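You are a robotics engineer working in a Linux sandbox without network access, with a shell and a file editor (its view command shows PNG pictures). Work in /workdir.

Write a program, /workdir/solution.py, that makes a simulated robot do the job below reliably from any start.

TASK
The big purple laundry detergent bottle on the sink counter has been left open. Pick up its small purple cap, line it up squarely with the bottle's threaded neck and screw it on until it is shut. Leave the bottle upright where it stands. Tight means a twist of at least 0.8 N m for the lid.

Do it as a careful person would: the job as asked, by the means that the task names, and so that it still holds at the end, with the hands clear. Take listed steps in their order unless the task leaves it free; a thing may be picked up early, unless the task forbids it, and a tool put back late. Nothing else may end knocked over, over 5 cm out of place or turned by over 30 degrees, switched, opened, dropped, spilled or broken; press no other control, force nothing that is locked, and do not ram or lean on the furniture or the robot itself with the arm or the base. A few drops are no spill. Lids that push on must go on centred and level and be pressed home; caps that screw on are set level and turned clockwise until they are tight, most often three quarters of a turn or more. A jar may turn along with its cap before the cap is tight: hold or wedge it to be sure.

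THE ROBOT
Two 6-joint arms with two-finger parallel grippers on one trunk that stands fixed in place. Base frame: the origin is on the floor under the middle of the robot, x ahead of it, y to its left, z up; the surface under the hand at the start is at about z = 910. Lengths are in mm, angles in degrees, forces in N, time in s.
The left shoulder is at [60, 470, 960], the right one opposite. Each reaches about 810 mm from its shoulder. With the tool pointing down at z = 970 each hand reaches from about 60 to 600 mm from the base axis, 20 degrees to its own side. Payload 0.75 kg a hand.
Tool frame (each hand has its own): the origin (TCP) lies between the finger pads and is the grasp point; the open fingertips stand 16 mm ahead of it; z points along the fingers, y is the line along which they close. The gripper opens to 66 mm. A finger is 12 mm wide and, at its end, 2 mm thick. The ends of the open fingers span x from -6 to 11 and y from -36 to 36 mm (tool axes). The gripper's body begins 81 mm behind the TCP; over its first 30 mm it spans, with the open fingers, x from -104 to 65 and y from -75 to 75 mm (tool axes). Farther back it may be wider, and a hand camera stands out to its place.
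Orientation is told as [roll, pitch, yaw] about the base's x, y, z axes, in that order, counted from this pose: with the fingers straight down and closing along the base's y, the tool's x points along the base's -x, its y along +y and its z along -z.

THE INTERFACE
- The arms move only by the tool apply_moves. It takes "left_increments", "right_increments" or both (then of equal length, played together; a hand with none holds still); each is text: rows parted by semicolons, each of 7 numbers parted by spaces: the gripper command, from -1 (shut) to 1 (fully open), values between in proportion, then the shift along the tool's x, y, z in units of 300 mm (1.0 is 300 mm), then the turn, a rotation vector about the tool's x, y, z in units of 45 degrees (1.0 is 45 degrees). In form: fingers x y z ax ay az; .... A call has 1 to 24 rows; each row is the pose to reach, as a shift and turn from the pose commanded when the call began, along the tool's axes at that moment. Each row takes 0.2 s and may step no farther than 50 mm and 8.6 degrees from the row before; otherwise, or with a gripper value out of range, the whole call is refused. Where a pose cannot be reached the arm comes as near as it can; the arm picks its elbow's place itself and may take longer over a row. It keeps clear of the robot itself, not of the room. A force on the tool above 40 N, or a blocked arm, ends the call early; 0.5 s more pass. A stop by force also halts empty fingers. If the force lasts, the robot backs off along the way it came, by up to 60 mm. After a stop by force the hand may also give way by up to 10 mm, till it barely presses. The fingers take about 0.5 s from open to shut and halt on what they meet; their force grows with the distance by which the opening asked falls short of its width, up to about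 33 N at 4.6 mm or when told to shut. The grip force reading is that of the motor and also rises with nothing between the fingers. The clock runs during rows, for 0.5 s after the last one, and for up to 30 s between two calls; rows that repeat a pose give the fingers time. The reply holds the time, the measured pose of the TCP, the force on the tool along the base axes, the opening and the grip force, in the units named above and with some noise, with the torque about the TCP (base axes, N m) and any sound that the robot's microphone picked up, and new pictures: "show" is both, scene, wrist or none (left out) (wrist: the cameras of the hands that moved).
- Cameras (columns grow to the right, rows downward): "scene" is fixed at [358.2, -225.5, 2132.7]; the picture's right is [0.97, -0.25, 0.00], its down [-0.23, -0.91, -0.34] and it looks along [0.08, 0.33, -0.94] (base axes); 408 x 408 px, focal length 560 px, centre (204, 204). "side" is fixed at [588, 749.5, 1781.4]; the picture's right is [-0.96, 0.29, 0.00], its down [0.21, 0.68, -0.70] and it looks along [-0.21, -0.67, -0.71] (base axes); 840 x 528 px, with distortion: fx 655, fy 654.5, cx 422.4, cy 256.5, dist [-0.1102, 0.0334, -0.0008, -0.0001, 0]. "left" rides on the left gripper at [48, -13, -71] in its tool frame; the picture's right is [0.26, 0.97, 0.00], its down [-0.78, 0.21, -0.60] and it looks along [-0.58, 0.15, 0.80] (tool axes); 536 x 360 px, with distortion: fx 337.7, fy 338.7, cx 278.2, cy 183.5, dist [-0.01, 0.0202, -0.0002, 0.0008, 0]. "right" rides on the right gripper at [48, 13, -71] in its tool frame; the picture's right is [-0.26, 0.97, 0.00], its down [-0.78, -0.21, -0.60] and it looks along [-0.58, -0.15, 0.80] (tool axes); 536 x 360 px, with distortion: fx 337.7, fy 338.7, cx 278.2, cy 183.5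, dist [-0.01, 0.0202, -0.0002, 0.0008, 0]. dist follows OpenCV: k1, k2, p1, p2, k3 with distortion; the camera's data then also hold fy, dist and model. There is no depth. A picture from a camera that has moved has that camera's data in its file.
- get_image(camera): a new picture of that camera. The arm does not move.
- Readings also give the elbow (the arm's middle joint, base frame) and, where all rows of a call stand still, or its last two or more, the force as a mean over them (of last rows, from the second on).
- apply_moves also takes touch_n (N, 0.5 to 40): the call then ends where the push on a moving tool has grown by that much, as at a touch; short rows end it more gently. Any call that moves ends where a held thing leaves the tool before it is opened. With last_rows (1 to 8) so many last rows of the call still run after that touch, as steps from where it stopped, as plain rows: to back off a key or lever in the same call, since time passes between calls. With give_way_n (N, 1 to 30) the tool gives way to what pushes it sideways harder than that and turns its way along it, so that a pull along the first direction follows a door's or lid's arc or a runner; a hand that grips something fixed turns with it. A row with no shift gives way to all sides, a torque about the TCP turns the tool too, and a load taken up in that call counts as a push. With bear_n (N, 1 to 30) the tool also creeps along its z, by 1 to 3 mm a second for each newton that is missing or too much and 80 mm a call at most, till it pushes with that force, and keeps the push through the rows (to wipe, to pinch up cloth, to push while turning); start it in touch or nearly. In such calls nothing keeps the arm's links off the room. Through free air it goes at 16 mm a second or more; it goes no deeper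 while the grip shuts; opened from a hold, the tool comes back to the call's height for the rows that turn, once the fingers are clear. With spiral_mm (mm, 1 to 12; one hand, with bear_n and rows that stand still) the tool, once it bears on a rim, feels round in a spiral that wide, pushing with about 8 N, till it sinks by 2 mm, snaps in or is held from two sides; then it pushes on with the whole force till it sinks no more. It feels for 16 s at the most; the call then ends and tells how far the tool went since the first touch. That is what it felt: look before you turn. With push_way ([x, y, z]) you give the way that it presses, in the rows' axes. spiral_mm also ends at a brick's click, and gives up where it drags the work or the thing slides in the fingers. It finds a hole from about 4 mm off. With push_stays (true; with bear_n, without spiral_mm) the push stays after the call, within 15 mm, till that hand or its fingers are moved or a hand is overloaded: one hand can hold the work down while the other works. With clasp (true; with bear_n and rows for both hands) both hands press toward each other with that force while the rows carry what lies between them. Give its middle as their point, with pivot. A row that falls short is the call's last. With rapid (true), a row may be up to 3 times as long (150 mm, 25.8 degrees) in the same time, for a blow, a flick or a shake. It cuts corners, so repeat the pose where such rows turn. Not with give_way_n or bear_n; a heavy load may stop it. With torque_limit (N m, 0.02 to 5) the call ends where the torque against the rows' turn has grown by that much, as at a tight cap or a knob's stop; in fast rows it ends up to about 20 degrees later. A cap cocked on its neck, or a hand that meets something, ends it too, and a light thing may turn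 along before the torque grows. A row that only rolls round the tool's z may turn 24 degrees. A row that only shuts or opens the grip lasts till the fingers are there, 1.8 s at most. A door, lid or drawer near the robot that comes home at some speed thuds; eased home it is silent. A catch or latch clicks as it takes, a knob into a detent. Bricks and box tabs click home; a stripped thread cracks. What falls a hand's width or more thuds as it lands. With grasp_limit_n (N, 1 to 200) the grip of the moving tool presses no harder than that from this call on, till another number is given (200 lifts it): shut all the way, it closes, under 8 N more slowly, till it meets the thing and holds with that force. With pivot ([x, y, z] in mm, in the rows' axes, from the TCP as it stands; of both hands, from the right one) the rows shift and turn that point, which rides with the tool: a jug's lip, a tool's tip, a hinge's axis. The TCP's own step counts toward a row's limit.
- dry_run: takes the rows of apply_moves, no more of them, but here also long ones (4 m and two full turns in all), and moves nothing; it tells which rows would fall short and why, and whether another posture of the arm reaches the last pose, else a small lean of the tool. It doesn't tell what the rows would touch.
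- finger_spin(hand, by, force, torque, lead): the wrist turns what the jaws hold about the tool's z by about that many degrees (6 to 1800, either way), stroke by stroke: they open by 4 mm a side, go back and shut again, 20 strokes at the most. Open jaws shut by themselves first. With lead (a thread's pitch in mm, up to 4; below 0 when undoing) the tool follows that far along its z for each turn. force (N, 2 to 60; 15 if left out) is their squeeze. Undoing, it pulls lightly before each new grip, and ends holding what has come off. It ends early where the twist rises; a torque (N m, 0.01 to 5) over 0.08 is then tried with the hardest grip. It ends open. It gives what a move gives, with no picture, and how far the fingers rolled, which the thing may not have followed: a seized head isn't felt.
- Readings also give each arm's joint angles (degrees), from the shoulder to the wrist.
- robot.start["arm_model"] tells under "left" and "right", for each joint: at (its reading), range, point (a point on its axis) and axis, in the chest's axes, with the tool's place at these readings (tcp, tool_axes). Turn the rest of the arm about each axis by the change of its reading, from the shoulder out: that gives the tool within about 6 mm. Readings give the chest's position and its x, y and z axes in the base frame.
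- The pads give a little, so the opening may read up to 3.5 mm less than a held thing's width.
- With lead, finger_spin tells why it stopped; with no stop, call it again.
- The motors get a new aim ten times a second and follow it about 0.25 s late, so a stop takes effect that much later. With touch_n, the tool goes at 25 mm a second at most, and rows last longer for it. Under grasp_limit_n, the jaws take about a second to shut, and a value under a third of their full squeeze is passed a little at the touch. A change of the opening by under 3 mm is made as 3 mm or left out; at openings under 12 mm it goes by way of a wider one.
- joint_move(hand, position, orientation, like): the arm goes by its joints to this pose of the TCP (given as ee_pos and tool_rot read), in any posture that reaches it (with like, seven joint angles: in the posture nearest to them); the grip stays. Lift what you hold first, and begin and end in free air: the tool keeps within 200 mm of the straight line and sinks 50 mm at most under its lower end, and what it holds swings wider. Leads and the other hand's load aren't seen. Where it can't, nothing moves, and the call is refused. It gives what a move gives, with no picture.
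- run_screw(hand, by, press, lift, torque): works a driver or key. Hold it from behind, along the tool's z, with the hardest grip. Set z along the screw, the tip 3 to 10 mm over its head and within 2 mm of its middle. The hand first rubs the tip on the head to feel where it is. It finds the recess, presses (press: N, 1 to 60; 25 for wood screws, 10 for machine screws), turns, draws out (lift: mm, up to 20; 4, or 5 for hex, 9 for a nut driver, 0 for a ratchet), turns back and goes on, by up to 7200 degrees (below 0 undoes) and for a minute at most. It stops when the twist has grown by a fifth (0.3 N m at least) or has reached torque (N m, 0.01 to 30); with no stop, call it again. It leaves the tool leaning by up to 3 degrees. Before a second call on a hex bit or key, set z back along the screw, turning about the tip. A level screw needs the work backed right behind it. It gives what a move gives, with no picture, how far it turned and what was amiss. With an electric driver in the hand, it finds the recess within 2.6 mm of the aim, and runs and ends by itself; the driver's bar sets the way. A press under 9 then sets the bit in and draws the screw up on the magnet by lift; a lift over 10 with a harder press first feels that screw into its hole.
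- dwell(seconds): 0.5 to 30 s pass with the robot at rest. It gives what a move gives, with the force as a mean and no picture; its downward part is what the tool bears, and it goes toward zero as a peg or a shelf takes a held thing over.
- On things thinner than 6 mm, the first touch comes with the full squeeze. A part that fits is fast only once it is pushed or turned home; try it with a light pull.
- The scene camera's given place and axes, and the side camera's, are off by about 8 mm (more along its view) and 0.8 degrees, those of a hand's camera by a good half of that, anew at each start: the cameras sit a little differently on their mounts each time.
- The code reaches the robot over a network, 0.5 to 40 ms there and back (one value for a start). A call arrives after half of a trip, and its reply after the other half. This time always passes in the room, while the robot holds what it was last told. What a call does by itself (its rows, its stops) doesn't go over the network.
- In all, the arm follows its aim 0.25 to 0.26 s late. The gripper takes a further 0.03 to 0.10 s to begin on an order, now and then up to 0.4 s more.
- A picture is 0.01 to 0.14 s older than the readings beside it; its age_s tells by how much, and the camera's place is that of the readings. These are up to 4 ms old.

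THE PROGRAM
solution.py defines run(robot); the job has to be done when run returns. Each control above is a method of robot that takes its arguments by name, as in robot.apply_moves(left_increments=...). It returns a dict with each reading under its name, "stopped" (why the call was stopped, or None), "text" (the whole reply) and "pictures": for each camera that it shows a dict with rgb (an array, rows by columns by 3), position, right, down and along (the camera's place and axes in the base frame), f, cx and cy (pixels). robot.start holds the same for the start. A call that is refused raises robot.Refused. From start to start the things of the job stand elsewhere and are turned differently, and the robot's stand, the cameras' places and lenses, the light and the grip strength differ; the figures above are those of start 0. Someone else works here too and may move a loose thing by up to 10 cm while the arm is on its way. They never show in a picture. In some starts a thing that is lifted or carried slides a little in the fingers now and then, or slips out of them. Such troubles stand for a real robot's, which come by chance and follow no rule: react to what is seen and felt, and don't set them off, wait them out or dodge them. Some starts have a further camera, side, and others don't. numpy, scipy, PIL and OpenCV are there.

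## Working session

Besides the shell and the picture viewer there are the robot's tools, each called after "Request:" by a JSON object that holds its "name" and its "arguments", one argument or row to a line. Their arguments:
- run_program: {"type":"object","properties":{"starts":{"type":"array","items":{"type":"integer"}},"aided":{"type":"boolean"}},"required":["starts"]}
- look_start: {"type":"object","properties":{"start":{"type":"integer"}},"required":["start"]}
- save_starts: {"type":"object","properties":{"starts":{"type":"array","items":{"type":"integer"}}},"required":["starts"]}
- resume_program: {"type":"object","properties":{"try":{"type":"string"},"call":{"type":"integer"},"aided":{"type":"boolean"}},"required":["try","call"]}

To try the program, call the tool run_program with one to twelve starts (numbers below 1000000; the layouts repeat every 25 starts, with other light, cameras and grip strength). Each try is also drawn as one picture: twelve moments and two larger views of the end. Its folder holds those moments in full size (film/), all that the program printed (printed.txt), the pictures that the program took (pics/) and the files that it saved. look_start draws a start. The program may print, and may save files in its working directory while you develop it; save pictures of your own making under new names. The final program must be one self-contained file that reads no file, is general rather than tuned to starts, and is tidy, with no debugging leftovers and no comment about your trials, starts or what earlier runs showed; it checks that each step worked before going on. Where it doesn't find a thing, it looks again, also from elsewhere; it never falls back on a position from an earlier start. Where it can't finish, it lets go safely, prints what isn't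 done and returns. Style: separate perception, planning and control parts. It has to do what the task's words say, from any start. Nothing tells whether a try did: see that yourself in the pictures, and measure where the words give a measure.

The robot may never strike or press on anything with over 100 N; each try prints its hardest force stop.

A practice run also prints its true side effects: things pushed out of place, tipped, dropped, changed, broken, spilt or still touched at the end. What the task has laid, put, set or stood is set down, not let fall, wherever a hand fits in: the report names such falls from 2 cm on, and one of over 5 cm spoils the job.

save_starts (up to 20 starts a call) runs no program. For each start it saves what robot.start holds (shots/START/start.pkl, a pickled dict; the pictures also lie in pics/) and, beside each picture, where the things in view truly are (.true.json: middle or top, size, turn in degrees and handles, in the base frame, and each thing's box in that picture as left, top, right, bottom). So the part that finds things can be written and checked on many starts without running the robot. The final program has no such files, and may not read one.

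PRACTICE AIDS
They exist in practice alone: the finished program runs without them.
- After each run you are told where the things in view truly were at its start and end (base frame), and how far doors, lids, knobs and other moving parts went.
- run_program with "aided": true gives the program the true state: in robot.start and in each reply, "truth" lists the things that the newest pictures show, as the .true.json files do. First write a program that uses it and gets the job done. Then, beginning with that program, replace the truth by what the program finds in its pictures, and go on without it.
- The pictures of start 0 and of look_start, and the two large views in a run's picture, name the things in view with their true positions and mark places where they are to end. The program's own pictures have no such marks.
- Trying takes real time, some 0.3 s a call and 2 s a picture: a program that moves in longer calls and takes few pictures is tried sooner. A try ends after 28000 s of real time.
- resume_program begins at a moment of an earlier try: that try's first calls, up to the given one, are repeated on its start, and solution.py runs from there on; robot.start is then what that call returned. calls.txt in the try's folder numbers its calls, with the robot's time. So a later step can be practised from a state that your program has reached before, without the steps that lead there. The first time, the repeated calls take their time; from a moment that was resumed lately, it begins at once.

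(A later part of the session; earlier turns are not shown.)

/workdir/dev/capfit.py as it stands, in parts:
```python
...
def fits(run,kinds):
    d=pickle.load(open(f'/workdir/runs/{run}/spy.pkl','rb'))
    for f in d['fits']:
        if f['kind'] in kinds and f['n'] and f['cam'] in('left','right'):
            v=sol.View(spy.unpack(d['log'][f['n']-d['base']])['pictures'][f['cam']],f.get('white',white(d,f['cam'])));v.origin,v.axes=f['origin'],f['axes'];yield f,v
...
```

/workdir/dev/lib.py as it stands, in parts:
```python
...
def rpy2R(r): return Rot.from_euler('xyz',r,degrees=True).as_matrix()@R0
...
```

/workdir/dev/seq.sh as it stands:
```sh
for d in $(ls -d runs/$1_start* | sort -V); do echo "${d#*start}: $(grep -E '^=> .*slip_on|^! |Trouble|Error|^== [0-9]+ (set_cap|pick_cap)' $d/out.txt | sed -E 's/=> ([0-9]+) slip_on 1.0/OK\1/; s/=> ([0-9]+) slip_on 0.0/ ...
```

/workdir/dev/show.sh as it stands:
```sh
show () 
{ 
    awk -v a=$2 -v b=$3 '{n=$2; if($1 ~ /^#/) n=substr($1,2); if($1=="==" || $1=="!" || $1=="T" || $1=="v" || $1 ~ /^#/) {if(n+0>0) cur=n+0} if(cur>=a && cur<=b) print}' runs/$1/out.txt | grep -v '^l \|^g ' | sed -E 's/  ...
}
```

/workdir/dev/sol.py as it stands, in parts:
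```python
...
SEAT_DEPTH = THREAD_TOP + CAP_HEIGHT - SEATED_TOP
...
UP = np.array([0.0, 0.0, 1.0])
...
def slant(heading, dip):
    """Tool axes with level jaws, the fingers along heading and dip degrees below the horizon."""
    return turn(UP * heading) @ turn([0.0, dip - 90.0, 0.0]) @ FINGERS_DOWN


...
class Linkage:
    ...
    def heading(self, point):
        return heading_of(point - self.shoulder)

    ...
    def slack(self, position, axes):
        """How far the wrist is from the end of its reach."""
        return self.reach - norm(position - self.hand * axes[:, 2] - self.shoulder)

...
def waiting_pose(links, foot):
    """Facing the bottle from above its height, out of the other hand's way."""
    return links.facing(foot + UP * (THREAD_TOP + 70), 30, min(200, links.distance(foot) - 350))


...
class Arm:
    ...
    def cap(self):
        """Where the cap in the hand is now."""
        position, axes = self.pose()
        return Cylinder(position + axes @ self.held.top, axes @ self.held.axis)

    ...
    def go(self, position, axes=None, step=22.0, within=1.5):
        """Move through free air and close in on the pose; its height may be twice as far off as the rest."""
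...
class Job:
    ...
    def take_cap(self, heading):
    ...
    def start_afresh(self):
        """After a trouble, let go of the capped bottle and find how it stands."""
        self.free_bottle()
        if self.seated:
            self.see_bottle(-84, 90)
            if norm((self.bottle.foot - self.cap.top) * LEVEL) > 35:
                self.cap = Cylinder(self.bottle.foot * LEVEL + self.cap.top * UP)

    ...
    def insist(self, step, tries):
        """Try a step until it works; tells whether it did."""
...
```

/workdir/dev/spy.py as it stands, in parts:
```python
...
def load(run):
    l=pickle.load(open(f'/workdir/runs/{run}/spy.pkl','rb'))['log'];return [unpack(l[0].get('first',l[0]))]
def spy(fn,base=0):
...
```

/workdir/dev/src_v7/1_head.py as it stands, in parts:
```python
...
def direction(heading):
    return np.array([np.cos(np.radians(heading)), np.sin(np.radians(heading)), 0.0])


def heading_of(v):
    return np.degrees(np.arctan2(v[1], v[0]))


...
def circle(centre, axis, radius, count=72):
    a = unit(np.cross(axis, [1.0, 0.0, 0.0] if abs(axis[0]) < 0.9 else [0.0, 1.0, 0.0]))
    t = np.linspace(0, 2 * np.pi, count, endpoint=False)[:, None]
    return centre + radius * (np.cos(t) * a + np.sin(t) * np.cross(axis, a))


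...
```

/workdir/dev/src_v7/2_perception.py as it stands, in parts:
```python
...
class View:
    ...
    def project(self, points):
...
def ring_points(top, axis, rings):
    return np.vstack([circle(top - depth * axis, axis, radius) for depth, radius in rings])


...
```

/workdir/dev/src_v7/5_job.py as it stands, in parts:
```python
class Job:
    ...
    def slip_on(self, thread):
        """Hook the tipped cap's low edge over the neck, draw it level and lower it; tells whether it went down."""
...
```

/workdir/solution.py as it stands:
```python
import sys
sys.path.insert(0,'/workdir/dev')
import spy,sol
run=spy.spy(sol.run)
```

View /workdir/dev/m0.png

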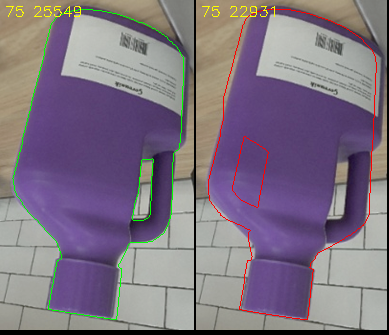

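```bash
cd /workdir; python3 dev/tol.py 040 041 | cut -c1-190; python3 - <<'E'
import pickle,numpy as np
np.set_printoptions(precision=1,suppress=True,linewidth=200)
rows=pickle.load(open('/workdir/dev/tol.pkl','rb'))
for r in rows: print(r[1],r[2],'OK' if r[3] else 'no','true',r[4],'own',r[5],'tip',r[6],'dist %.0f'%r[10],'step',r[9][0], r[9][1] if len(r[9])>1 else '')
E
```

```text
040 420 60 true [ 6.4  1.3 15.5] err [0.6 1.7 0.7] tip [12.6  0.1] sunk -0.3 hx -28.9 steps [ -2.1  -0.5 -14.4] [ -9.8  -3.5 -14.5]
041 505 58 true [ 5.6 -0.8 15.4] err [ 1.  -0.8  1.5] tip [12.  -0.7] sunk 0.0 hx -28.2 steps [ -0.4  -0.1 -15.8] [ -7.7  -0.3 -16.4]
041 505 77 true [ 5.7 -0.9 16.4] err [ 1.5 -0.9  1.8] tip [11.9 -0.4] sunk -0.4 hx -28.2 steps [  0.5  -0.3 -17. ] [ -7.1  -0.2 -17. ]
041 505 95 true [ 5.9  0.6 15.4] err [ 0.6 -0.8  1.9] tip [11.8 -0.6] sunk -0.4 hx -28.2 steps [ -1.5   0.2 -13.9] [ -9.3   0.4 -13.2]
041 520 58 true [ 5.9  2.1 15.4] err [0.2 1.8 0.2] tip [12.  -0.1] sunk -0.4 hx -26.4 steps [ -2.1  -0.1 -14.9] [ -8.3  -3.4 -14.8]
041 520 78 true [ 5.7  0.6 14.5] err [ 0.   0.2 -0.2] tip [12.2  0.1] sunk 0.2 hx -26.4 steps [ -1.5  -0.1 -14.5] [ -8.1  -3.7 -14.9]
041 520 96 true [ 6.5  2.7 14.5] err [1.  1.3 0.1] tip [12.3  0.1] sunk -2.8 hx -26.4 steps [ -1.9   0.2 -12.3] [ -9.3  -2.8 -11.6]
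1 aside 0 1 13 / 17; 1 aside 1 2 4 / 5; 1 aside 2 3 3 / 5; 1 aside 3 9 0 / 0; 
-1 aside 0 1 2 / 2; -1 aside 1 2 0 / 0; -1 aside 2 3 0 / 0; -1 aside 3 9 0 / 0; 
err mean [-0.  -0.   0.6] sd [1.5 0.9 0.8]
39 61 OK true [ 3.7 -0.  15.3] own [ 4.5 -0.1 14.3] tip [ 9.9 -0.1] dist 645 step [ -0.1  -0.8 -15.4] [ -6.5  -0.2 -20.9]
202 64 OK true [ 4.4  1.  14.4] own [ 5.2  0.2 14.8] tip [11.9  0.2] dist 483 step [ -2.4   0.5 -15.8] [ -7.4   0.1 -21. ]
204 65 OK true [-5.   0.1 13.4] own [-5.9 -0.1 13.4] tip [-11.3   0.2] dist 672 step [  0.1  -0.  -15.8] [  6.7  -0.1 -17.8]
217 64 OK true [ 5.1 -1.1 14.4] own [ 5.   0.1 13.9] tip [12.1 -0.4] dist 634 step [ -1.2   0.  -16.3] [ -6.7  -0.7 -21.7]
219 58 OK true [ 5.6 -2.1 15.4] own [ 5.  -0.7 14.9] tip [11.9  0.1] dist 581 step [ -0.7   1.7 -16.5] [ -6.7   0.4 -19.2]
312 63 OK true [ 3.9  0.6 11.4] own [ 4.3 -0.1  9.9] tip [11.8  0.5] dist 571 step [ -0.6  -1.1 -12.1] [ -6.5  -1.  -16.6]
321 58 OK true [ 5.1  0.8 14.3] own [ 5.1 -0.2 14.5] tip [ 9.9 -0.2] dist 586 step [  0.1   0.2 -16.7] [ -5.4  -0.3 -20.4]
401 63 OK true [ 3.6 -0.4 14.4] own [ 4.9 -0.2 14.2] tip [11.9  0.3] dist 646 step [ -0.9   0.3 -16.6] [ -8.    0.2 -19.9]
405 62 OK true [ 5.5 -2.4 15.4] own [ 5.1 -0.8 13.7] tip [12.  -0.2] dist 569 step [ -2.5   0.1 -15.9] [ -8.2   0.1 -21.1]
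406 61 OK true [ 7.6 -1.  15.3] own [ 5.4 -0.9 14.3] tip [9.  0.4] dist 661 step [ -1.2   1.9 -16.3] [ -7.3   2.2 -23.8]
411 63 OK true [ 5.1 -1.4 13.4] own [ 5.  -0.5 13.6] tip [11.9 -0.1] dist 623 step [ -1.4   1.  -15.9] [ -7.2   1.2 -21.6]
420 60 no true [ 6.4  1.3 15.5] own [ 5.7 -0.4 14.8] tip [12.6  0.1] dist 488 step [ -2.1  -0.5 -14.4] [ -9.8  -3.5 -14.5]
420 76 OK true [ 6.6  1.4 15.4] own [ 5.4  0.1 14.7] tip [11.8 -0.2] dist 486 step [ -0.9  -1.1 -15. ] [ -7.3  -3.4 -21.8]
405 59 OK true [ 5.6 -2.4 16.4] own [ 4.6 -0.7 14.5] tip [11.8 -0.2] dist 569 step [  0.2   0.1 -16.1] [ -7.1   0.2 -20.2]
502 58 OK true [ 5.   0.1 13.5] own [ 5.5 -0.1 13.4] tip [12.1  0.7] dist 483 step [ -1.    0.5 -14.7] [ -7.    0.9 -20.7]
504 65 OK true [ 4.7  0.3 14.2] own [ 4.6  0.5 14.4] tip [8.4 0. ] dist 672 step [ -0.8  -0.2 -15.7] [ -6.   -0.2 -22.4]
505 58 no true [ 5.6 -0.8 15.4] own [ 4.7  0.  13.9] tip [12.  -0.7] dist 569 step [ -0.4  -0.1 -15.8] [ -7.7  -0.3 -16.4]
505 77 no true [ 5.7 -0.9 16.4] own [ 4.2  0.  14.6] tip [11.9 -0.4] dist 569 step [  0.5  -0.3 -17. ] [ -7.1  -0.2 -17. ]
505 95 no true [ 5.9  0.6 15.4] own [ 5.2  1.4 13.5] tip [11.8 -0.6] dist 569 step [ -1.5   0.2 -13.9] [ -9.3   0.4 -13.2]
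505 110 OK true [ 5.5 -2.5 15.4] own [ 5.4 -1.4 13.6] tip [11.9  0.1] dist 568 step [ -1.5  -0.4 -16. ] [ -8.6   0.4 -16.8]
510 63 OK true [ 3.1 -0.6 14.4] own [ 4.3 -0.3 15.4] tip [11.8  0.3] dist 645 step [ -0.4  -0.1 -16.6] [ -6.5   0.7 -21.7]
511 56 OK true [ 4.2  0.7 15.5] own [ 4.9  0.9 15.8] tip [12.2 -0.3] dist 623 step [ -1.9  -2.2 -17.1] [ -7.3  -2.  -20.2]
514 66 OK true [-2.   0.3 14.4] own [ 5.   0.1 13.6] tip [12. -0.] dist 645 step [  0.5  -0.4 -18.7] [ -6.5  -0.1 -21.5]
518 66 OK true [ 4.5  0.1 15.4] own [ 4.4  0.2 15.8] tip [11.7  0.6] dist 514 step [ -0.2  -0.2 -16.4] [ -5.6   0.8 -22. ]
520 58 no true [ 5.9  2.1 15.4] own [ 5.7  0.3 15.3] tip [12.  -0.1] dist 488 step [ -2.1  -0.1 -14.9] [ -8.3  -3.4 -14.8]
520 78 no true [ 5.7  0.6 14.5] own [ 5.7  0.4 14.7] tip [12.2  0.1] dist 487 step [ -1.5  -0.1 -14.5] [ -8.1  -3.7 -14.9]
520 96 no true [ 6.5  2.7 14.5] own [ 5.6  1.4 14.4] tip [12.3  0.1] dist 488 step [ -1.9   0.2 -12.3] [ -9.3  -2.8 -11.6]
520 112 OK true [ 4.9 -1.2 14.4] own [ 4.9 -1.9 14. ] tip [12.  -0.4] dist 487 step [ -1.6  -0.6 -15.2] [ -6.7  -1.1 -21.3]
610 61 OK true [-4.5  1.  12.4] own [-5.2  0.3 12. ] tip [-11.7  -0.3] dist 645 step [ -1.9  -1.2 -13.9] [  7.7  -0.2 -19. ]
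```

```bash
cd /workdir; python3 - <<'E'
import pickle,numpy as np,sys
sys.path.insert(0,'dev');import sol,lib
np.set_printoptions(precision=1,suppress=True,linewidth=200)
for run,a,b in (('041_start520',61,68),('041_start520',80,86),('041_start505',61,67)):
    L=pickle.load(open(f'runs/{run}/spy.pkl','rb'))['log']
    for n in range(a,b+1):
        r=L[n];kw=r['call'][1]
        if 'left_increments' not in kw: continue
        rows=np.array([x.split() for x in kw['left_increments'].split(';')],float)
        p=np.array(r['left_ee_pos']);h=sol.heading_of(p-[60,470,0]);M=np.array([sol.direction(h),sol.direction(h+90),sol.UP])
        prev=[x for x in L[:n] if 'left_ee_pos' in x][-1];R=lib.rpy2R(prev['left_tool_rot'])
        print(run[-3:],n,len(rows),'cmd',M@R@rows[-1,1:4]*300,'rot',M@R@rows[-1,4:]*45,'got',M@(p-prev['left_ee_pos']),'dq',np.array(r['left_joint angles'])[[0,1,3,4,5,6]]-np.array(prev['left_joint angles'])[[0,1,3,4,5,6]],'F',M@r['left_force'])
    print()
E
grep -E '^g 6[0-6] ' runs/041_start520/out.txt | cut -c1-170
```

```text
520 61 3 cmd [1.5 2.8 2.4] rot [ 0.7 -0.8 -0.1] got [1.3 1.3 1.8] dq [-0.2  0.  -0.1  0.  -0.5 -0.5] F [-9.2 -1.4 -4.7]
520 62 3 cmd [-1.7  0.5 -8.3] rot [-0.1  1.4  0.1] got [-0.2 -0.1 -3. ] dq [ 0.   0.1  0.4  0.2  0.  -0.2] F [ 1.1 -2.   5.5]
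520 63 3 cmd [0.3 0.6 5.5] rot [-0.  -0.6  0.1] got [-0.4  2.2  0.5] dq [-0.2  0.1 -0.5 -0.5  0.8  0.3] F [-8.2  1.2 -3.7]
520 64 3 cmd [-8.   0.2 13.7] rot [ 0.1 -2.  -0. ] got [ 1.  -0.3  1.9] dq [ 0.1 -0.1  0.1  0.1 -0.8  0.1] F [15.3 -0.3  8.7]
520 65 3 cmd [-0.8 -0.4 -1.4] rot [-0.1  0.4 -0.1] got [-0.2 -0.3  0.2] dq [ 0.   0.   0.   0.3  0.  -0.2] F [14.7 -1.7  5.5]
520 66 1 cmd [0. 0. 0.] rot [0. 0. 0.] got [-0.1  0.  -0.1] dq [-0.1  0.   0.1  0.   0.   0. ] F [13.8 -1.8  4. ]
520 67 9 cmd [ -0.1   0.  -18.5] rot [-0.  -0.6  0. ] got [ -2.1  -0.1 -14.9] dq [ 0.  -1.   4.2  0.3 -3.9  0.1] F [15.9 -1.1  9.8]
520 68 8 cmd [-6.8 -0.1 -3.3] rot [-0.  0.  0.] got [-6.2 -3.4  0.1] dq [ 0.3 -1.3  1.7  0.2 -0.9  0.2] F [16.8 -2.7 11.6]

520 80 9 cmd [ 85.2  -3.3 -16.5] rot [-0.6 13.5 -0. ] got [79.1  0.4 -7.7] dq [  0.2  18.2 -22.4  -1.4  16.3   2.1] F [-12.7   1.8  -9.8]
520 81 3 cmd [1.4 0.5 2.8] rot [ 0.2 -0.9  0. ] got [0.9 0.1 1.2] dq [ 0.1  0.1 -0.2 -0.4 -0.2  0.3] F [-12.4   1.8  -5.7]
520 82 3 cmd [-10.1   1.3  11. ] rot [-0.  -1.2  0. ] got [-0.7 -1.5  1.3] dq [-0.1 -0.2  0.3  1.1 -0.4 -1.3] F [14.7 -1.6  7.8]
520 83 3 cmd [  8.8  -0.3 -13.5] rot [-0.2  2.   0. ] got [ 0.7  1.  -1.3] dq [-0.1  0.2 -0.3 -0.1  0.5  0.5] F [-13.3  -1.8 -10.1]
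520 84 1 cmd [0. 0. 0.] rot [0. 0. 0.] got [0.1 0.1 0.2] dq [ 0.   0.  -0.1  0.   0.   0. ] F [-11.8  -1.2  -8.8]
520 85 9 cmd [-8.8  0.  -6.1] rot [ 0.  -2.3  0. ] got [ -1.5  -0.1 -14.5] dq [ 0.  -1.   4.5  0.1 -4.5  0.1] F [14.9 -1.5  9. ]
520 86 8 cmd [-6.8 -0.1 -3.3] rot [-0.  0.  0.] got [-6.5 -3.6 -0.4] dq [ 0.4 -1.4  2.   0.3 -1.2  0.4] F [15.8 -2.9  9.4]

505 61 3 cmd [-10.5  -4.4  13.9] rot [ 0.3 -1.2 -0.5] got [-2.2 -4.1  0. ] dq [ 0.3 -0.4  0.5  0.3  0.1 -0.5] F [20.5 -0.5  9.4]
505 62 3 cmd [ 10.3   3.9 -12.3] rot [0.  0.7 0.4] got [1.9 1.5 2.5] dq [-0.1  0.3 -0.4 -0.2 -0.5  0.1] F [-1.4 -0.2  2.2]
505 63 3 cmd [-10.2   0.4  12.2] rot [-0.  -0.8  0. ] got [-1.2  0.4 -2. ] dq [-0.1 -0.1  0.   0.3  0.7 -0.2] F [12.3 -1.   1.9]
505 64 1 cmd [0. 0. 0.] rot [0. 0. 0.] got [-0.1  0.2  0.1] dq [0. 0. 0. 0. 0. 0.] F [11.1 -1.9  2. ]
505 65 9 cmd [  0.4   0.  -18.3] rot [-0.  -0.2 -0. ] got [ -0.4  -0.1 -15.8] dq [ 0.  -0.9  4.6  0.1 -4.1 -0.2] F [18.6 -1.1  9.7]
505 66 8 cmd [-6.8  0.  -3.4] rot [-0.  0. -0.] got [-7.3 -0.4 -0.6] dq [-0.1 -1.7  2.6  0.2 -1.4  0. ] F [17.6 -0.8  9.6]
505 67 8 cmd [-1.  -6.8 -9.2] rot [ -0.4 -11.9  -0.5] got [-4.1 -3.5  1.7] dq [  0.4  -4.1  13.1   0.5 -22.   -0.7] F [14.9 -0.4 11.3]

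g 65 l miss [ 0.6 -0.1  1.2] lag [-0.2 -2.8 -0.7 -0.7 -0.4 -0.3][ 0.2 -0.  -0.2  0.2  0.1  0.6]
```

```bash
cd /workdir; python3 dev/tol.py 031 037 038 039 040 041 >/dev/null; python3 - <<'E'
import pickle,numpy as np,sys,re,glob
sys.path.insert(0,'dev');import sol,lib
rows=pickle.load(open('/workdir/dev/tol.pkl','rb'))
print('failures: true aside after lowering -> drift in the pull')
print('; '.join(f"{r[1]}{'+' if r[6][0]>0 else '-'} {r[4][1]+r[9][0][1]:.1f}>{r[9][1][1]-r[9][0][1]:.1f}" for r in rows if not r[3] and len(r[9])>1))
ok=np.array([(r[4][1]+r[9][0][1],r[9][1][1]-r[9][0][1]) for r in rows if r[3] and len(r[9])>1]);print('successes corr',np.corrcoef(ok.T)[0,1].round(2),ok.std(0).round(1),len(ok))
# commanded sideways change in the loaded steps
cache={};tab=[]
for r in rows:
    key=f'runs/{r[0]}_start{r[1]}'
    if key not in cache: cache={key:(pickle.load(open(key+'/spy.pkl','rb')),open(key+'/out.txt').read())}
    d,txt=cache[key];L=d['log'];b=int(re.search(rf'== {r[2]} slip_on.*?=> (\d+) slip_on',txt,re.S)[1])
    c=[f for f in d['fits'] if f['kind']=='cap' and r[2]<f['n']<b and f['cam']=='left'][-1]['n'];cmds=[]
    for n in range(c+1,min(b,c+3)+1):
        kw=L[n]['call'][1]
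        if 'left_increments' not in kw: continue
        x=np.array(kw['left_increments'].split(';')[-1].split(),float);prev=L[n-1];h=sol.heading_of(np.array(prev['left_ee_pos'])-[60,470,0])
        cmds.append(sol.direction(h+90)@lib.rpy2R(prev['left_tool_rot'])@x[1:4]*300)
    tab.append((r[3],cmds))
for k in range(3):
    for big in (0,1):
        s=[ok for ok,c in tab if len(c)>k and (abs(c[k])>2)==big];print('step',k,'flip' if big else 'none',sum(s),'/',len(s),end=' | ')
    print()
E
```

```text
failures: true aside after lowering -> drift in the pull
39+ 1.5>-0.4; 39+ -2.1>0.3; 39+ 4.1>-0.3; 39+ -3.0>0.2; 39+ -0.3>-0.0; 204- 3.8>-1.6; 204- -1.6>0.5; 312+ 3.8>-3.5; 424+ 2.7>-0.5; 424+ 2.9>0.3; 424+ -1.6>0.1; 424+ 1.5>0.0; 424+ 0.7>0.1; 424- 4.8>0.1; 204- -1.8>1.4; 204- -0.9>-0.2; 204- 6.2>-0.0; 204- -3.8>2.0; 405- -7.1>0.9; 405- -4.4>-0.9; 405- -2.7>-0.4; 405+ -4.0>0.7; 405+ 2.9>-0.5; 406+ 2.9>-0.5; 406- 2.1>0.4; 406- 2.6>-0.6; 406- 5.8>0.2; 406- -2.8>0.6; 411- 2.5>0.3; 420+ 1.1>-1.9; 424- 4.6>-2.1; 420+ 0.8>-3.0; 505+ -0.9>-0.2; 505+ -1.2>0.1; 505+ 0.8>0.2; 520+ 2.1>-3.4; 520+ 0.5>-3.6; 520+ 2.9>-3.1
successes corr -0.36 [1.4 0.7] 105
step 0 none 85 / 114 | step 0 flip 20 / 29 | 
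step 1 none 105 / 143 | step 1 flip 0 / 0 | 
step 2 none 29 / 29 | step 2 flip 76 / 81 | 
```

```bash
cd /workdir; cat > dev/exp_high.py <<'E'
import sys,os,numpy as np
sys.path.insert(0,'/workdir/dev')
import spy,sol
from sol import *
def f(R):
    j=Job(R);hook=Job.hook_tip
    j.insist(j.survey,2) and j.insist(j.prepare,2) and j.insist(j.put_cap_on,9)
    at=Job.at_cap
    for depth,dip,back,last in ((15,21,6,0),(12,25,5,0),(16,22,2,1)):
        if not j.seated: break
        L=j.left;h=L.links.heading(j.cap.top);old=j.dip
        j.TURN_DEPTH=depth;j.dip=next(d for d in range(dip,10,-1) if L.links.slack(j.cap.top-depth*UP-back*direction(h),slant(h,d))>0)
        print('! FAULT high grip',depth,j.dip,last)
        Job.at_cap=lambda s,hh,b=0.:at(s,hh,b or back);j.take_cap(h);Job.at_cap=at
        j.TURN_DEPTH=16.;j.dip=old;j.thread=j.cap.mouth+SEAT_DEPTH*UP
        j.seated=False;j.start_afresh()
        if j.seated: print('! stuck');continue
        L.links.planar=True
        if last: break
        L.go(*waiting_pose(L.links,j.bottle.foot),within=10)
        j.insist(j.put_cap_on,12)
    print('! seated',j.seated,'clear',j.insist(j.let_go,3));R.get_image(camera='scene')
run=spy.spy(f)
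E
cp dev/exp_high.py solution.py
```

```text
(no output)
```

Request:
{"name": "run_program", "arguments": {
  "starts": [406,411,417,405,420,401,402,412],
  "aided": true
}}

```text
start 406: the program ran to its end; ended at 359 s after 273 calls; force stops 0; side effects: none; picture: runs/042_start406/film.png
truly, at the start (base frame, mm): laundry detergent middle [637.0, 147.0, 1051.0], turned 117.0 degrees; dinner plate middle [460.0, -300.0, 920.0], turned 90.0 degrees; dish cloth middle [480.0, -690.0, 911.0], its own corners [[659.0, -817.0, 911.0], [610.0, -521.0, 911.0], [309.0, -565.0, 911.0], [361.0, -864.0, 911.0]], 100% lying open; tap spout middle [739.0, 495.0, 1182.0], turned to 0.0 degrees (shut 0.0, open 60.0)
truly, at the end (base frame, mm): laundry detergent middle [637.0, 147.0, 1051.0], turned 117.0 degrees; dinner plate middle [460.0, -300.0, 920.0], turned 90.0 degrees; tap spout middle [739.0, 495.0, 1182.0], turned to 0.0 degrees (shut 0.0, open 60.0); lid middle [502.0, -94.0, 930.0], turned 100.0 degrees; cereal bowl middle [720.0, -400.0, 941.0], turned 90.0 degrees; dish cloth middle [480.0, -690.0, 911.0], its own corners [[659.0, -817.0, 911.0], [610.0, -521.0, 911.0], [309.0, -565.0, 911.0], [361.0, -864.0, 911.0]], 100% lying open
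truly, parts that move: tap spout turns from 0 (shut) to 60 (open) degrees: 0 at the start, 0 to 0 on the way, 0 at the end; dishwasher program dial turns from 0 (shut) to 240 (open) degrees: 0 at the start, 0 to 0 on the way, 0 at the end; candles drawer slides from 0 (shut) to 95 (open) mm: 0 at the start, 0 to 0 on the way, 0 at the end; tap lever turns from 0 (shut) to 40 (open) degrees: 0 at the start, 0 to 0 on the way, 0 at the end; bouillon drawer slides from 0 (shut) to 95 (open) mm: 0 at the start, 0 to 0 on the way, 0 at the end; ginger drawer slides from 0 (shut) to 95 (open) mm: 0 at the start, 0 to 0 on the way, 0 at the end

start 411: the program ran to its end; ended at 351 s after 266 calls; force stops 1, the hardest at 40 N; side effects: none; picture: runs/042_start411/film.png
truly, at the start (base frame, mm): laundry detergent middle [469.0, 0.0, 1051.0], turned -56.0 degrees; dinner plate middle [460.0, -450.0, 920.0], turned 90.0 degrees; lid middle [520.0, -250.0, 930.0], turned 90.0 degrees; sponge middle [400.0, -180.0, 926.0]; dishwasher program dial middle [280.0, -310.0, 777.0], turned to 0.0 degrees (shut 0.0, open 240.0); dishwasher power button middle [289.0, -250.0, 771.0], slid to -0.0 (shut 0.0, open 2.0)
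truly, at the end (base frame, mm): laundry detergent middle [467.0, 0.0, 1051.0], turned -56.0 degrees; dinner plate middle [460.0, -450.0, 920.0], turned 90.0 degrees; tap spout middle [739.0, 345.0, 1182.0], turned to 0.0 degrees (shut 0.0, open 60.0); sponge middle [400.0, -180.0, 926.0]; mug middle [708.0, -266.0, 958.0], turned 130.0 degrees; lid middle [364.0, -70.0, 930.0], turned 119.0 degrees
truly, parts that move: dishwasher program dial turns from 0 (shut) to 240 (open) degrees: 0 at the start, 0 to 0 on the way, 0 at the end; dishwasher power button slides from 0 (shut) to 2 (open) mm: -0 at the start, -0 to -0 on the way, -0 at the end; tap spout turns from 0 (shut) to 60 (open) degrees: 0 at the start, 0 to 0 on the way, 0 at the end; candles drawer slides from 0 (shut) to 95 (open) mm: -0 at the start, -0 to -0 on the way, -0 at the end

start 417: the program ran to its end; ended at 254 s after 155 calls; force stops 2, the hardest at 40 N; side effects: none; picture: runs/042_start417/film.png
truly, at the start (base frame, mm): laundry detergent middle [637.0, 208.0, 1051.0], turned 2.0 degrees; dish cloth middle [480.0, -640.0, 911.0], its own corners [[659.0, -767.0, 911.0], [610.0, -471.0, 911.0], [309.0, -515.0, 911.0], [361.0, -814.0, 911.0]], 100% lying open; dinner plate middle [460.0, -250.0, 920.0], turned 90.0 degrees; kitchen roll middle [600.0, -760.0, 1026.0], turned 90.0 degrees; tap spout middle [739.0, 545.0, 1182.0], turned to 0.0 degrees (shut 0.0, open 60.0)
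truly, at the end (base frame, mm): laundry detergent middle [634.0, 211.0, 1051.0], turned 3.0 degrees; dinner plate middle [460.0, -250.0, 920.0], turned 90.0 degrees; tap spout middle [739.0, 545.0, 1182.0], turned to 0.0 degrees (shut 0.0, open 60.0); dish cloth middle [480.0, -640.0, 911.0], its own corners [[659.0, -767.0, 911.0], [610.0, -471.0, 911.0], [309.0, -515.0, 911.0], [361.0, -814.0, 911.0]], 100% lying open; cereal bowl middle [720.0, -350.0, 941.0], turned 90.0 degrees
truly, parts that move: tap spout turns from 0 (shut) to 60 (open) degrees: 0 at the start, 0 to 0 on the way, 0 at the end; dishwasher program dial turns from 0 (shut) to 240 (open) degrees: 0 at the start, 0 to 0 on the way, 0 at the end; dishwasher power button slides from 0 (shut) to 2 (open) mm: -0 at the start, -0 to -0 on the way, -0 at the end; candles drawer slides from 0 (shut) to 95 (open) mm: -0 at the start, -0 to -0 on the way, -0 at the end; bouillon drawer slides from 0 (shut) to 95 (open) mm: 0 at the start, 0 to 0 on the way, 0 at the end; tap lever turns from 0 (shut) to 40 (open) degrees: 0 at the start, 0 to 0 on the way, 0 at the end; ginger drawer slides from 0 (shut) to 95 (open) mm: 0 at the start, 0 to 0 on the way, 0 at the end

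start 405: the program ran to its end; ended at 334 s after 211 calls; force stops 0; side effects: detergent/cap is still touched; picture: runs/042_start405/film.png
truly, at the start (base frame, mm): laundry detergent middle [502.0, 111.0, 1052.0], turned 37.0 degrees; dinner plate middle [460.0, -350.0, 920.0], turned 90.0 degrees; dish cloth middle [480.0, -740.0, 911.0], its own corners [[659.0, -867.0, 911.0], [610.0, -571.0, 911.0], [309.0, -615.0, 911.0], [361.0, -914.0, 911.0]], 100% lying open; tap spout middle [739.0, 445.0, 1182.0], turned to 0.0 degrees (shut 0.0, open 60.0); lid middle [520.0, -150.0, 930.0], turned 90.0 degrees
truly, at the end (base frame, mm): laundry detergent middle [495.0, 109.0, 1051.0], turned 33.0 degrees; lid middle [325.0, -51.0, 1212.0], turned 88.0 degrees; sponge middle [400.0, -80.0, 926.0]; dinner plate middle [460.0, -350.0, 920.0], turned 90.0 degrees; cereal bowl middle [720.0, -450.0, 941.0], turned 90.0 degrees
truly, parts that move: tap spout turns from 0 (shut) to 60 (open) degrees: 0 at the start, 0 to 0 on the way, 0 at the end; dishwasher program dial turns from 0 (shut) to 240 (open) degrees: 0 at the start, 0 to 0 on the way, 0 at the end; dishwasher power button slides from 0 (shut) to 2 (open) mm: -0 at the start, -0 to -0 on the way, -0 at the end; candles drawer slides from 0 (shut) to 95 (open) mm: 0 at the start, 0 to 0 on the way, 0 at the end

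start 420: the program ran to its end; ended at 221 s after 143 calls; force stops 0; side effects: none; picture: runs/042_start420/film.png
truly, at the start (base frame, mm): laundry detergent middle [430.0, 152.0, 1052.0], turned 111.0 degrees; dinner plate middle [460.0, -300.0, 920.0], turned 90.0 degrees; dish cloth middle [480.0, -690.0, 911.0], its own corners [[659.0, -817.0, 911.0], [610.0, -521.0, 911.0], [309.0, -565.0, 911.0], [361.0, -864.0, 911.0]], 100% lying open; tap spout middle [739.0, 495.0, 1182.0], turned to 0.0 degrees (shut 0.0, open 60.0)
truly, at the end (base frame, mm): laundry detergent middle [437.0, 141.0, 1051.0], turned 109.0 degrees; lid middle [437.0, 141.0, 1179.0], turned 114.0 degrees; dinner plate middle [460.0, -300.0, 920.0], turned 90.0 degrees; tap spout middle [739.0, 495.0, 1182.0], turned to 0.0 degrees (shut 0.0, open 60.0); cereal bowl middle [720.0, -400.0, 941.0], turned 90.0 degrees; dish cloth middle [480.0, -690.0, 911.0], its own corners [[659.0, -817.0, 911.0], [610.0, -521.0, 911.0], [309.0, -565.0, 911.0], [361.0, -864.0, 911.0]], 100% lying open
truly, parts that move: tap spout turns from 0 (shut) to 60 (open) degrees: 0 at the start, 0 to 0 on the way, 0 at the end; dishwasher program dial turns from 0 (shut) to 240 (open) degrees: 0 at the start, 0 to 0 on the way, 0 at the end; dishwasher power button slides from 0 (shut) to 2 (open) mm: -0 at the start, -0 to -0 on the way, -0 at the end

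start 401: the program ran to its end; ended at 248 s after 156 calls; force stops 4, the hardest at 40 N; side effects: none; picture: runs/042_start401/film.png
truly, at the start (base frame, mm): laundry detergent middle [572.0, 76.0, 1051.0], turned 172.0 degrees; dinner plate middle [460.0, -300.0, 920.0], turned 90.0 degrees; dish cloth middle [480.0, -690.0, 911.0], its own corners [[659.0, -817.0, 911.0], [610.0, -521.0, 911.0], [309.0, -565.0, 911.0], [361.0, -864.0, 911.0]], 100% lying open; tap spout middle [739.0, 495.0, 1182.0], turned to 0.0 degrees (shut 0.0, open 60.0)
truly, at the end (base frame, mm): laundry detergent middle [571.0, 78.0, 1051.0], turned 171.0 degrees; dinner plate middle [460.0, -300.0, 920.0], turned 90.0 degrees; tap spout middle [739.0, 495.0, 1182.0], turned to 0.0 degrees (shut 0.0, open 60.0); lid middle [479.0, -99.0, 930.0], turned 102.0 degrees; cereal bowl middle [720.0, -400.0, 941.0], turned 90.0 degrees; dish cloth middle [480.0, -690.0, 911.0], its own corners [[659.0, -817.0, 911.0], [610.0, -521.0, 911.0], [309.0, -565.0, 911.0], [361.0, -864.0, 911.0]], 100% lying open
truly, parts that move: tap spout turns from 0 (shut) to 60 (open) degrees: 0 at the start, 0 to 0 on the way, 0 at the end; dishwasher program dial turns from 0 (shut) to 240 (open) degrees: 0 at the start, 0 to 0 on the way, 0 at the end

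start 402: the program ran to its end; ended at 315 s after 203 calls; force stops 0; side effects: none; picture: runs/042_start402/film.png
truly, at the start (base frame, mm): laundry detergent middle [416.0, 144.0, 1051.0], turned -33.0 degrees; dinner plate middle [460.0, -300.0, 920.0], turned 90.0 degrees; dish cloth middle [480.0, -690.0, 911.0], its own corners [[659.0, -817.0, 911.0], [610.0, -521.0, 911.0], [309.0, -565.0, 911.0], [361.0, -864.0, 911.0]], 100% lying open
truly, at the end (base frame, mm): laundry detergent middle [409.0, 146.0, 1051.0], turned -42.0 degrees; dinner plate middle [460.0, -300.0, 920.0], turned 90.0 degrees; lid middle [368.0, -156.0, 930.0], turned 92.0 degrees; cereal bowl middle [720.0, -400.0, 941.0], turned 90.0 degrees; dish cloth middle [480.0, -690.0, 911.0], its own corners [[659.0, -817.0, 911.0], [610.0, -521.0, 911.0], [309.0, -565.0, 911.0], [361.0, -864.0, 911.0]], 100% lying open
truly, parts that move: tap spout turns from 0 (shut) to 60 (open) degrees: 0 at the start, 0 to 0 on the way, 0 at the end

start 412: the program ran to its end; ended at 267 s after 167 calls; force stops 0; side effects: none; picture: runs/042_start412/film.png
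truly, at the start (base frame, mm): laundry detergent middle [528.0, 143.0, 1051.0], turned 109.0 degrees; dish cloth middle [480.0, -590.0, 911.0], its own corners [[659.0, -717.0, 911.0], [610.0, -421.0, 911.0], [309.0, -465.0, 911.0], [361.0, -764.0, 911.0]], 100% lying open; dinner plate middle [460.0, -200.0, 920.0], turned 90.0 degrees; kitchen roll middle [600.0, -710.0, 1026.0], turned 90.0 degrees
truly, at the end (base frame, mm): laundry detergent middle [531.0, 143.0, 1051.0], turned 110.0 degrees; dinner plate middle [460.0, -200.0, 920.0], turned 90.0 degrees; dish cloth middle [480.0, -590.0, 911.0], its own corners [[659.0, -717.0, 911.0], [610.0, -421.0, 911.0], [309.0, -465.0, 911.0], [361.0, -764.0, 911.0]], 100% lying open; tap spout middle [739.0, 595.0, 1182.0], turned to 0.0 degrees (shut 0.0, open 60.0); kitchen roll middle [600.0, -710.0, 1026.0], turned 90.0 degrees; cereal bowl middle [720.0, -300.0, 941.0], turned 90.0 degrees; sponge middle [400.0, 70.0, 926.0]
truly, parts that move: tap spout turns from 0 (shut) to 60 (open) degrees: 0 at the start, 0 to 0 on the way, 0 at the end; dishwasher program dial turns from 0 (shut) to 240 (open) degrees: 0 at the start, 0 to 0 on the way, 0 at the end; dishwasher power button slides from 0 (shut) to 2 (open) mm: -0 at the start, -0 to -0 on the way, -0 at the end; candles drawer slides from 0 (shut) to 95 (open) mm: -0 at the start, -0 to -0 on the way, -0 at the end
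```

```bash
cd /workdir; bash dev/seq.sh 042 | cut -c1-520; source dev/show.sh; n=$(grep -m1 'set_cap_down' runs/042_start405/out.txt | cut -d' ' -f2); show 042_start405 $n $((n+9)) 130; for s in 417 412; do grep '^T ' runs/042_start$s/out.txt | tail -1; done
```

```text
401: 17 pick_cap;OK67;|HIGH 15 21 0;OK97;|HIGH 12 25 0;OK128;|HIGH 16 22 1;145 set_cap_down;! 149 STOP left;! 151 STOP left;! 152 STOP left;! 153 STOP left;! seated False clear True;
402: 17 pick_cap;OK70;|HIGH 15 21 0;no98;no115;OK136;|HIGH 12 25 0;OK177;|HIGH 16 22 1;194 set_cap_down;! seated False clear True;
405: 17 pick_cap;no74;no94;OK115;|HIGH 15 21 0;OK148;|HIGH 12 25 0;OK181;|HIGH 16 22 1;200 set_cap_down;left hand did not get to its place.;204 set_cap_down;left hand did not get to its place.;208 set_cap_down;left hand did not get to its place.;! seated False clear False;
406: 17 pick_cap;OK64;|HIGH 15 21 0;OK102;|HIGH 12 25 0;12 neck unseen.;265 set_cap_down;! seated False clear True;
411: 17 pick_cap;OK70;|HIGH 15 21 0;! 102 STOP left;no105;11 neck unseen.;256 set_cap_down;! seated False clear True;
412: 17 pick_cap;OK75;|HIGH 15 21 0;OK105;|HIGH 12 25 0;OK139;|HIGH 16 22 1;155 set_cap_down;! seated False clear True;
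417: 17 pick_cap;OK68;|HIGH 15 21 0;OK97;|HIGH 12 25 0;OK131;|HIGH 16 22 1;147 set_cap_down;! 150 STOP left;! 152 STOP left;! seated False clear True;
420: 17 pick_cap;OK68;|HIGH 15 21 0;OK102;|HIGH 12 25 0;! stuck;|HIGH 16 22 1;! stuck;! seated True clear True;
#200 t303 l n12 p[402.8, 404.7, 1236.7] ypr[-12.3  34.2   2.4] F[4 1 0] g55.5/34 q[ 11 -30 101   0  54  -3] 
== 200 set_cap_down
#201 t308 l n24 p[320.1, -62.7, 1235.2] ypr[-65.6  42.2   1.3] F[-3  5  0] g55.5/32 q[64 32 19  0 81 -2] 
#202 t309 l n1 p[320.1, -62.8, 1235.1] ypr[-65.6  42.2   1.3] F[-2  6 -1] g55.5/33 q[64 32 19  0 81 -2] 
Trouble: the left hand did not get to its place.
== 202 withdraw
#203 t311 l n5 p[296.8, -16.7, 1254.0] ypr[-65.8  33.7   2.6] F[  8 -18  15] g55.5/33 q[64  8 60  0 56 -3] 
#204 t316 l n22 p[400.5, 400.0, 1231.6] ypr[-13.1  34.1   2.4] F[ 7 -1  8] g55.4/33 q[ 12 -31 102   0  53  -3] 
== 204 set_cap_down
#205 t321 l n24 p[321.8, -58.5, 1237.8] ypr[-65.5  42.5   1.7] F[-5 13 -9] g55.4/33 q[64 33 18  0 82 -2] 
#206 t322 l n1 p[321.7, -58.6, 1237.9] ypr[-65.5  42.4   1.7] F[-5 12 -9] g55.4/33 q[64 33 18  0 82 -2] 
Trouble: the left hand did not get to its place.
== 206 withdraw
#207 t323 l n5 p[301.7, -16.1, 1254.4] ypr[-65.   33.4   2.2] F[  9 -18  15] g55.4/33 q[64  8 60  0 56 -3] 
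#208 t328 l n22 p[402.6, 400.2, 1236.1] ypr[-13.   33.7   2.2] F[ 9 -4 11] g55.4/33 q[ 12 -30 101   0  53  -3] 
== 208 set_cap_down
#209 t334 l n24 p[322.2, -58.5, 1232.0] ypr[-65.3  43.    1.8] F[ 2 -3  4] g55.4/33 q[64 31 22  0 80 -3] 
T 155 lau [634, 211, 1051] y3 t0 lid [634, 211, 1179] y127 t0 rel 124
T 144 lau [531, 143, 1051] y110 t0 lid [531, 143, 1179] y118 t0 rel 8
```

```bash
cd /workdir; for s in 406 411; do grep -E '^v .* (neck|bottle)|^=> sunk|FAULT' runs/042_start$s/out.txt | sed -E 's/tilt\[[^]]*\]//; s/  */ /g' | awk '/FAULT/{c++} c>=('$s'==406?2:1)' | head -16 | cut -c1-120; echo; done; cat > dev/showneck.py <<'E'
import sys,numpy as np,cv2
sys.path.insert(0,'/workdir/dev');import sol,capfit
ims=[]
for a in sys.argv[1:]:
    run,ns=a.split(':')
    for f,v in capfit.fits(run,('neck',)):
        if str(f['n']) in ns.split(','):
            im=(255*(v.rgb/255)**0.7).astype(np.uint8)[:,:,::-1].copy()
            for p in v.project(sol.ring_points(f['top'],f['axis'],sol.NECK_RINGS))[::3]: cv2.circle(im,tuple(np.round(p).astype(int)),1,(0,255,0),-1)
            im=im[::-1,::-1][110:].copy();cv2.putText(im,f"{run[-3:]} {f['n']} {f['seen']:.2f}",(4,16),0,0.5,(0,0,255),1);ims.append(im)
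while len(ims)%3: ims.append(ims[0]*0)
cv2.imwrite('/workdir/dev/m0.png',np.vstack([np.hstack(ims[i:i+3]) for i in range(0,len(ims),3)]))
E
```

```text
! FAULT high grip 12 25 0
v 120 bottle [637.8 146.8 911. ] yaw 118 match 0.71 err[ 0.8 -0.2 1. ] 1
v 120 bottle [637.8 146.8 911. ] yaw 120 match 0.71 err[ 0.8 -0.2 1. ] 3
v 123 left neck [ 647.6 149.2 1161.6] moved[-13.9 -0.2 3.7] seen 0.47 err[10.6 2.2 -0.4]
v 125 left neck [ 633.8 149.4 1163.8] moved[-15.7 2.5 3.9] seen 0.43 err[-3.2 2.4 1.8]
v 127 left neck [ 633.8 149.6 1162.4] moved[ 7.4 -1.5 -1.2] seen 0.36 err[-3.2 2.6 0.4]
v 129 left neck [ 633.1 149.7 1161.4] moved[-15.5 2.6 4.3] seen 0.47 err[-3.9 2.7 -0.6]
v 132 bottle [637.8 146.8 911. ] yaw 120 match 0.71 err[ 0.8 -0.2 1. ] 3
v 132 bottle [640. 147.4 912. ] yaw 118 match 0.71 err[3. 0.4 2. ] 1
v 135 left neck [ 636. 148.9 1159.3] moved[-14.3 0.7 3.6] seen 0.41 err[-1. 1.9 -2.7]
v 137 left neck [ 660.2 146.5 1151.6] moved[-1.2 0.6 -1. ] seen 0.17 err[ 23.2 -0.5 -10.4]
v 139 left neck [ 638.6 148.8 1159.3] moved[-0.7 0.3 -0.1] seen 0.53 err[ 1.6 1.8 -2.7]
v 141 left neck [ 646.4 149.1 1156.1] moved[-26.5 0.8 7. ] seen 0.42 err[ 9.4 2.1 -5.9]
v 144 bottle [640. 147.4 911. ] yaw 118 match 0.71 err[3. 0.4 1. ] 1
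v 144 bottle [640. 147.4 911. ] yaw 118 match 0.71 err[3. 0.4 1. ] 1
v 147 left neck [ 638.3 149.1 1159.9] moved[-12.4 0.6 3.2] seen 0.44 err[ 1.3 2.1 -2.1]

! FAULT high grip 15 21 0
v 87 bottle [462.4 -0.8 913. ] yaw -54 match 0.72 err[-5.6 -0.8 3. ] 2
v 87 bottle [461. -2.3 913. ] yaw -56 match 0.71 err[-7. -2.3 3. ] 0
v 90 left neck [ 468.9 -0.3 1162.3] moved[-5.4 3.9 2. ] seen 0.81 err[ 0.9 -0.3 0.3]
v 93 left neck [ 468.4 0.2 1162.8] moved[-3.8 2.6 1.4] seen 1.00 err[0.4 0.2 0.8]
=> sunk 23.0 held [-11.6 0.6 -2.8] [-51.5 0.3 -25.2]
v 110 bottle [461.7 -0.1 914. ] yaw -56 match 0.71 err[-5.3 -0.1 4. ] 0
v 110 bottle [461. -2.3 914. ] yaw -54 match 0.71 err[-6. -2.3 4. ] 2
v 117 left neck [ 468.1 -0.4 1162.1] moved[-5.6 3. 1.3] seen 0.56 err[ 1.1 -0.4 0.1]
v 119 left neck [ 467.6 -0.5 1162.4] moved[-5.6 3.9 1.8] seen 0.42 err[ 0.6 -0.5 0.4]
v 121 left neck [ 467. -0.8 1162.2] moved[-5.9 3.8 2.2] seen 0.65 err[-0. -0.8 0.2]
v 123 left neck [ 468. -1. 1162.3] moved[-5.3 3.4 1.5] seen 0.60 err[ 1. -1. 0.3]
v 126 bottle [462.4 -0.8 913. ] yaw -54 match 0.72 err[-4.6 -0.8 3. ] 2
v 126 bottle [460.3 -1.6 914. ] yaw -56 match 0.71 err[-6.7 -1.6 4. ] 0
v 129 left neck [ 468.2 -1.2 1161.9] moved[-4.5 2.5 1. ] seen 0.60 err[ 1.2 -1.2 -0.1]
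v 131 left neck [ 467.4 -1.1 1162.2] moved[-4.7 3.5 1.4] seen 0.45 err[ 0.4 -1.1 0.2]
```

```bash
cd /workdir; python3 dev/showneck.py 042_start406:123,125,127 042_start411:117,119,121
```

```text
(no output)
```

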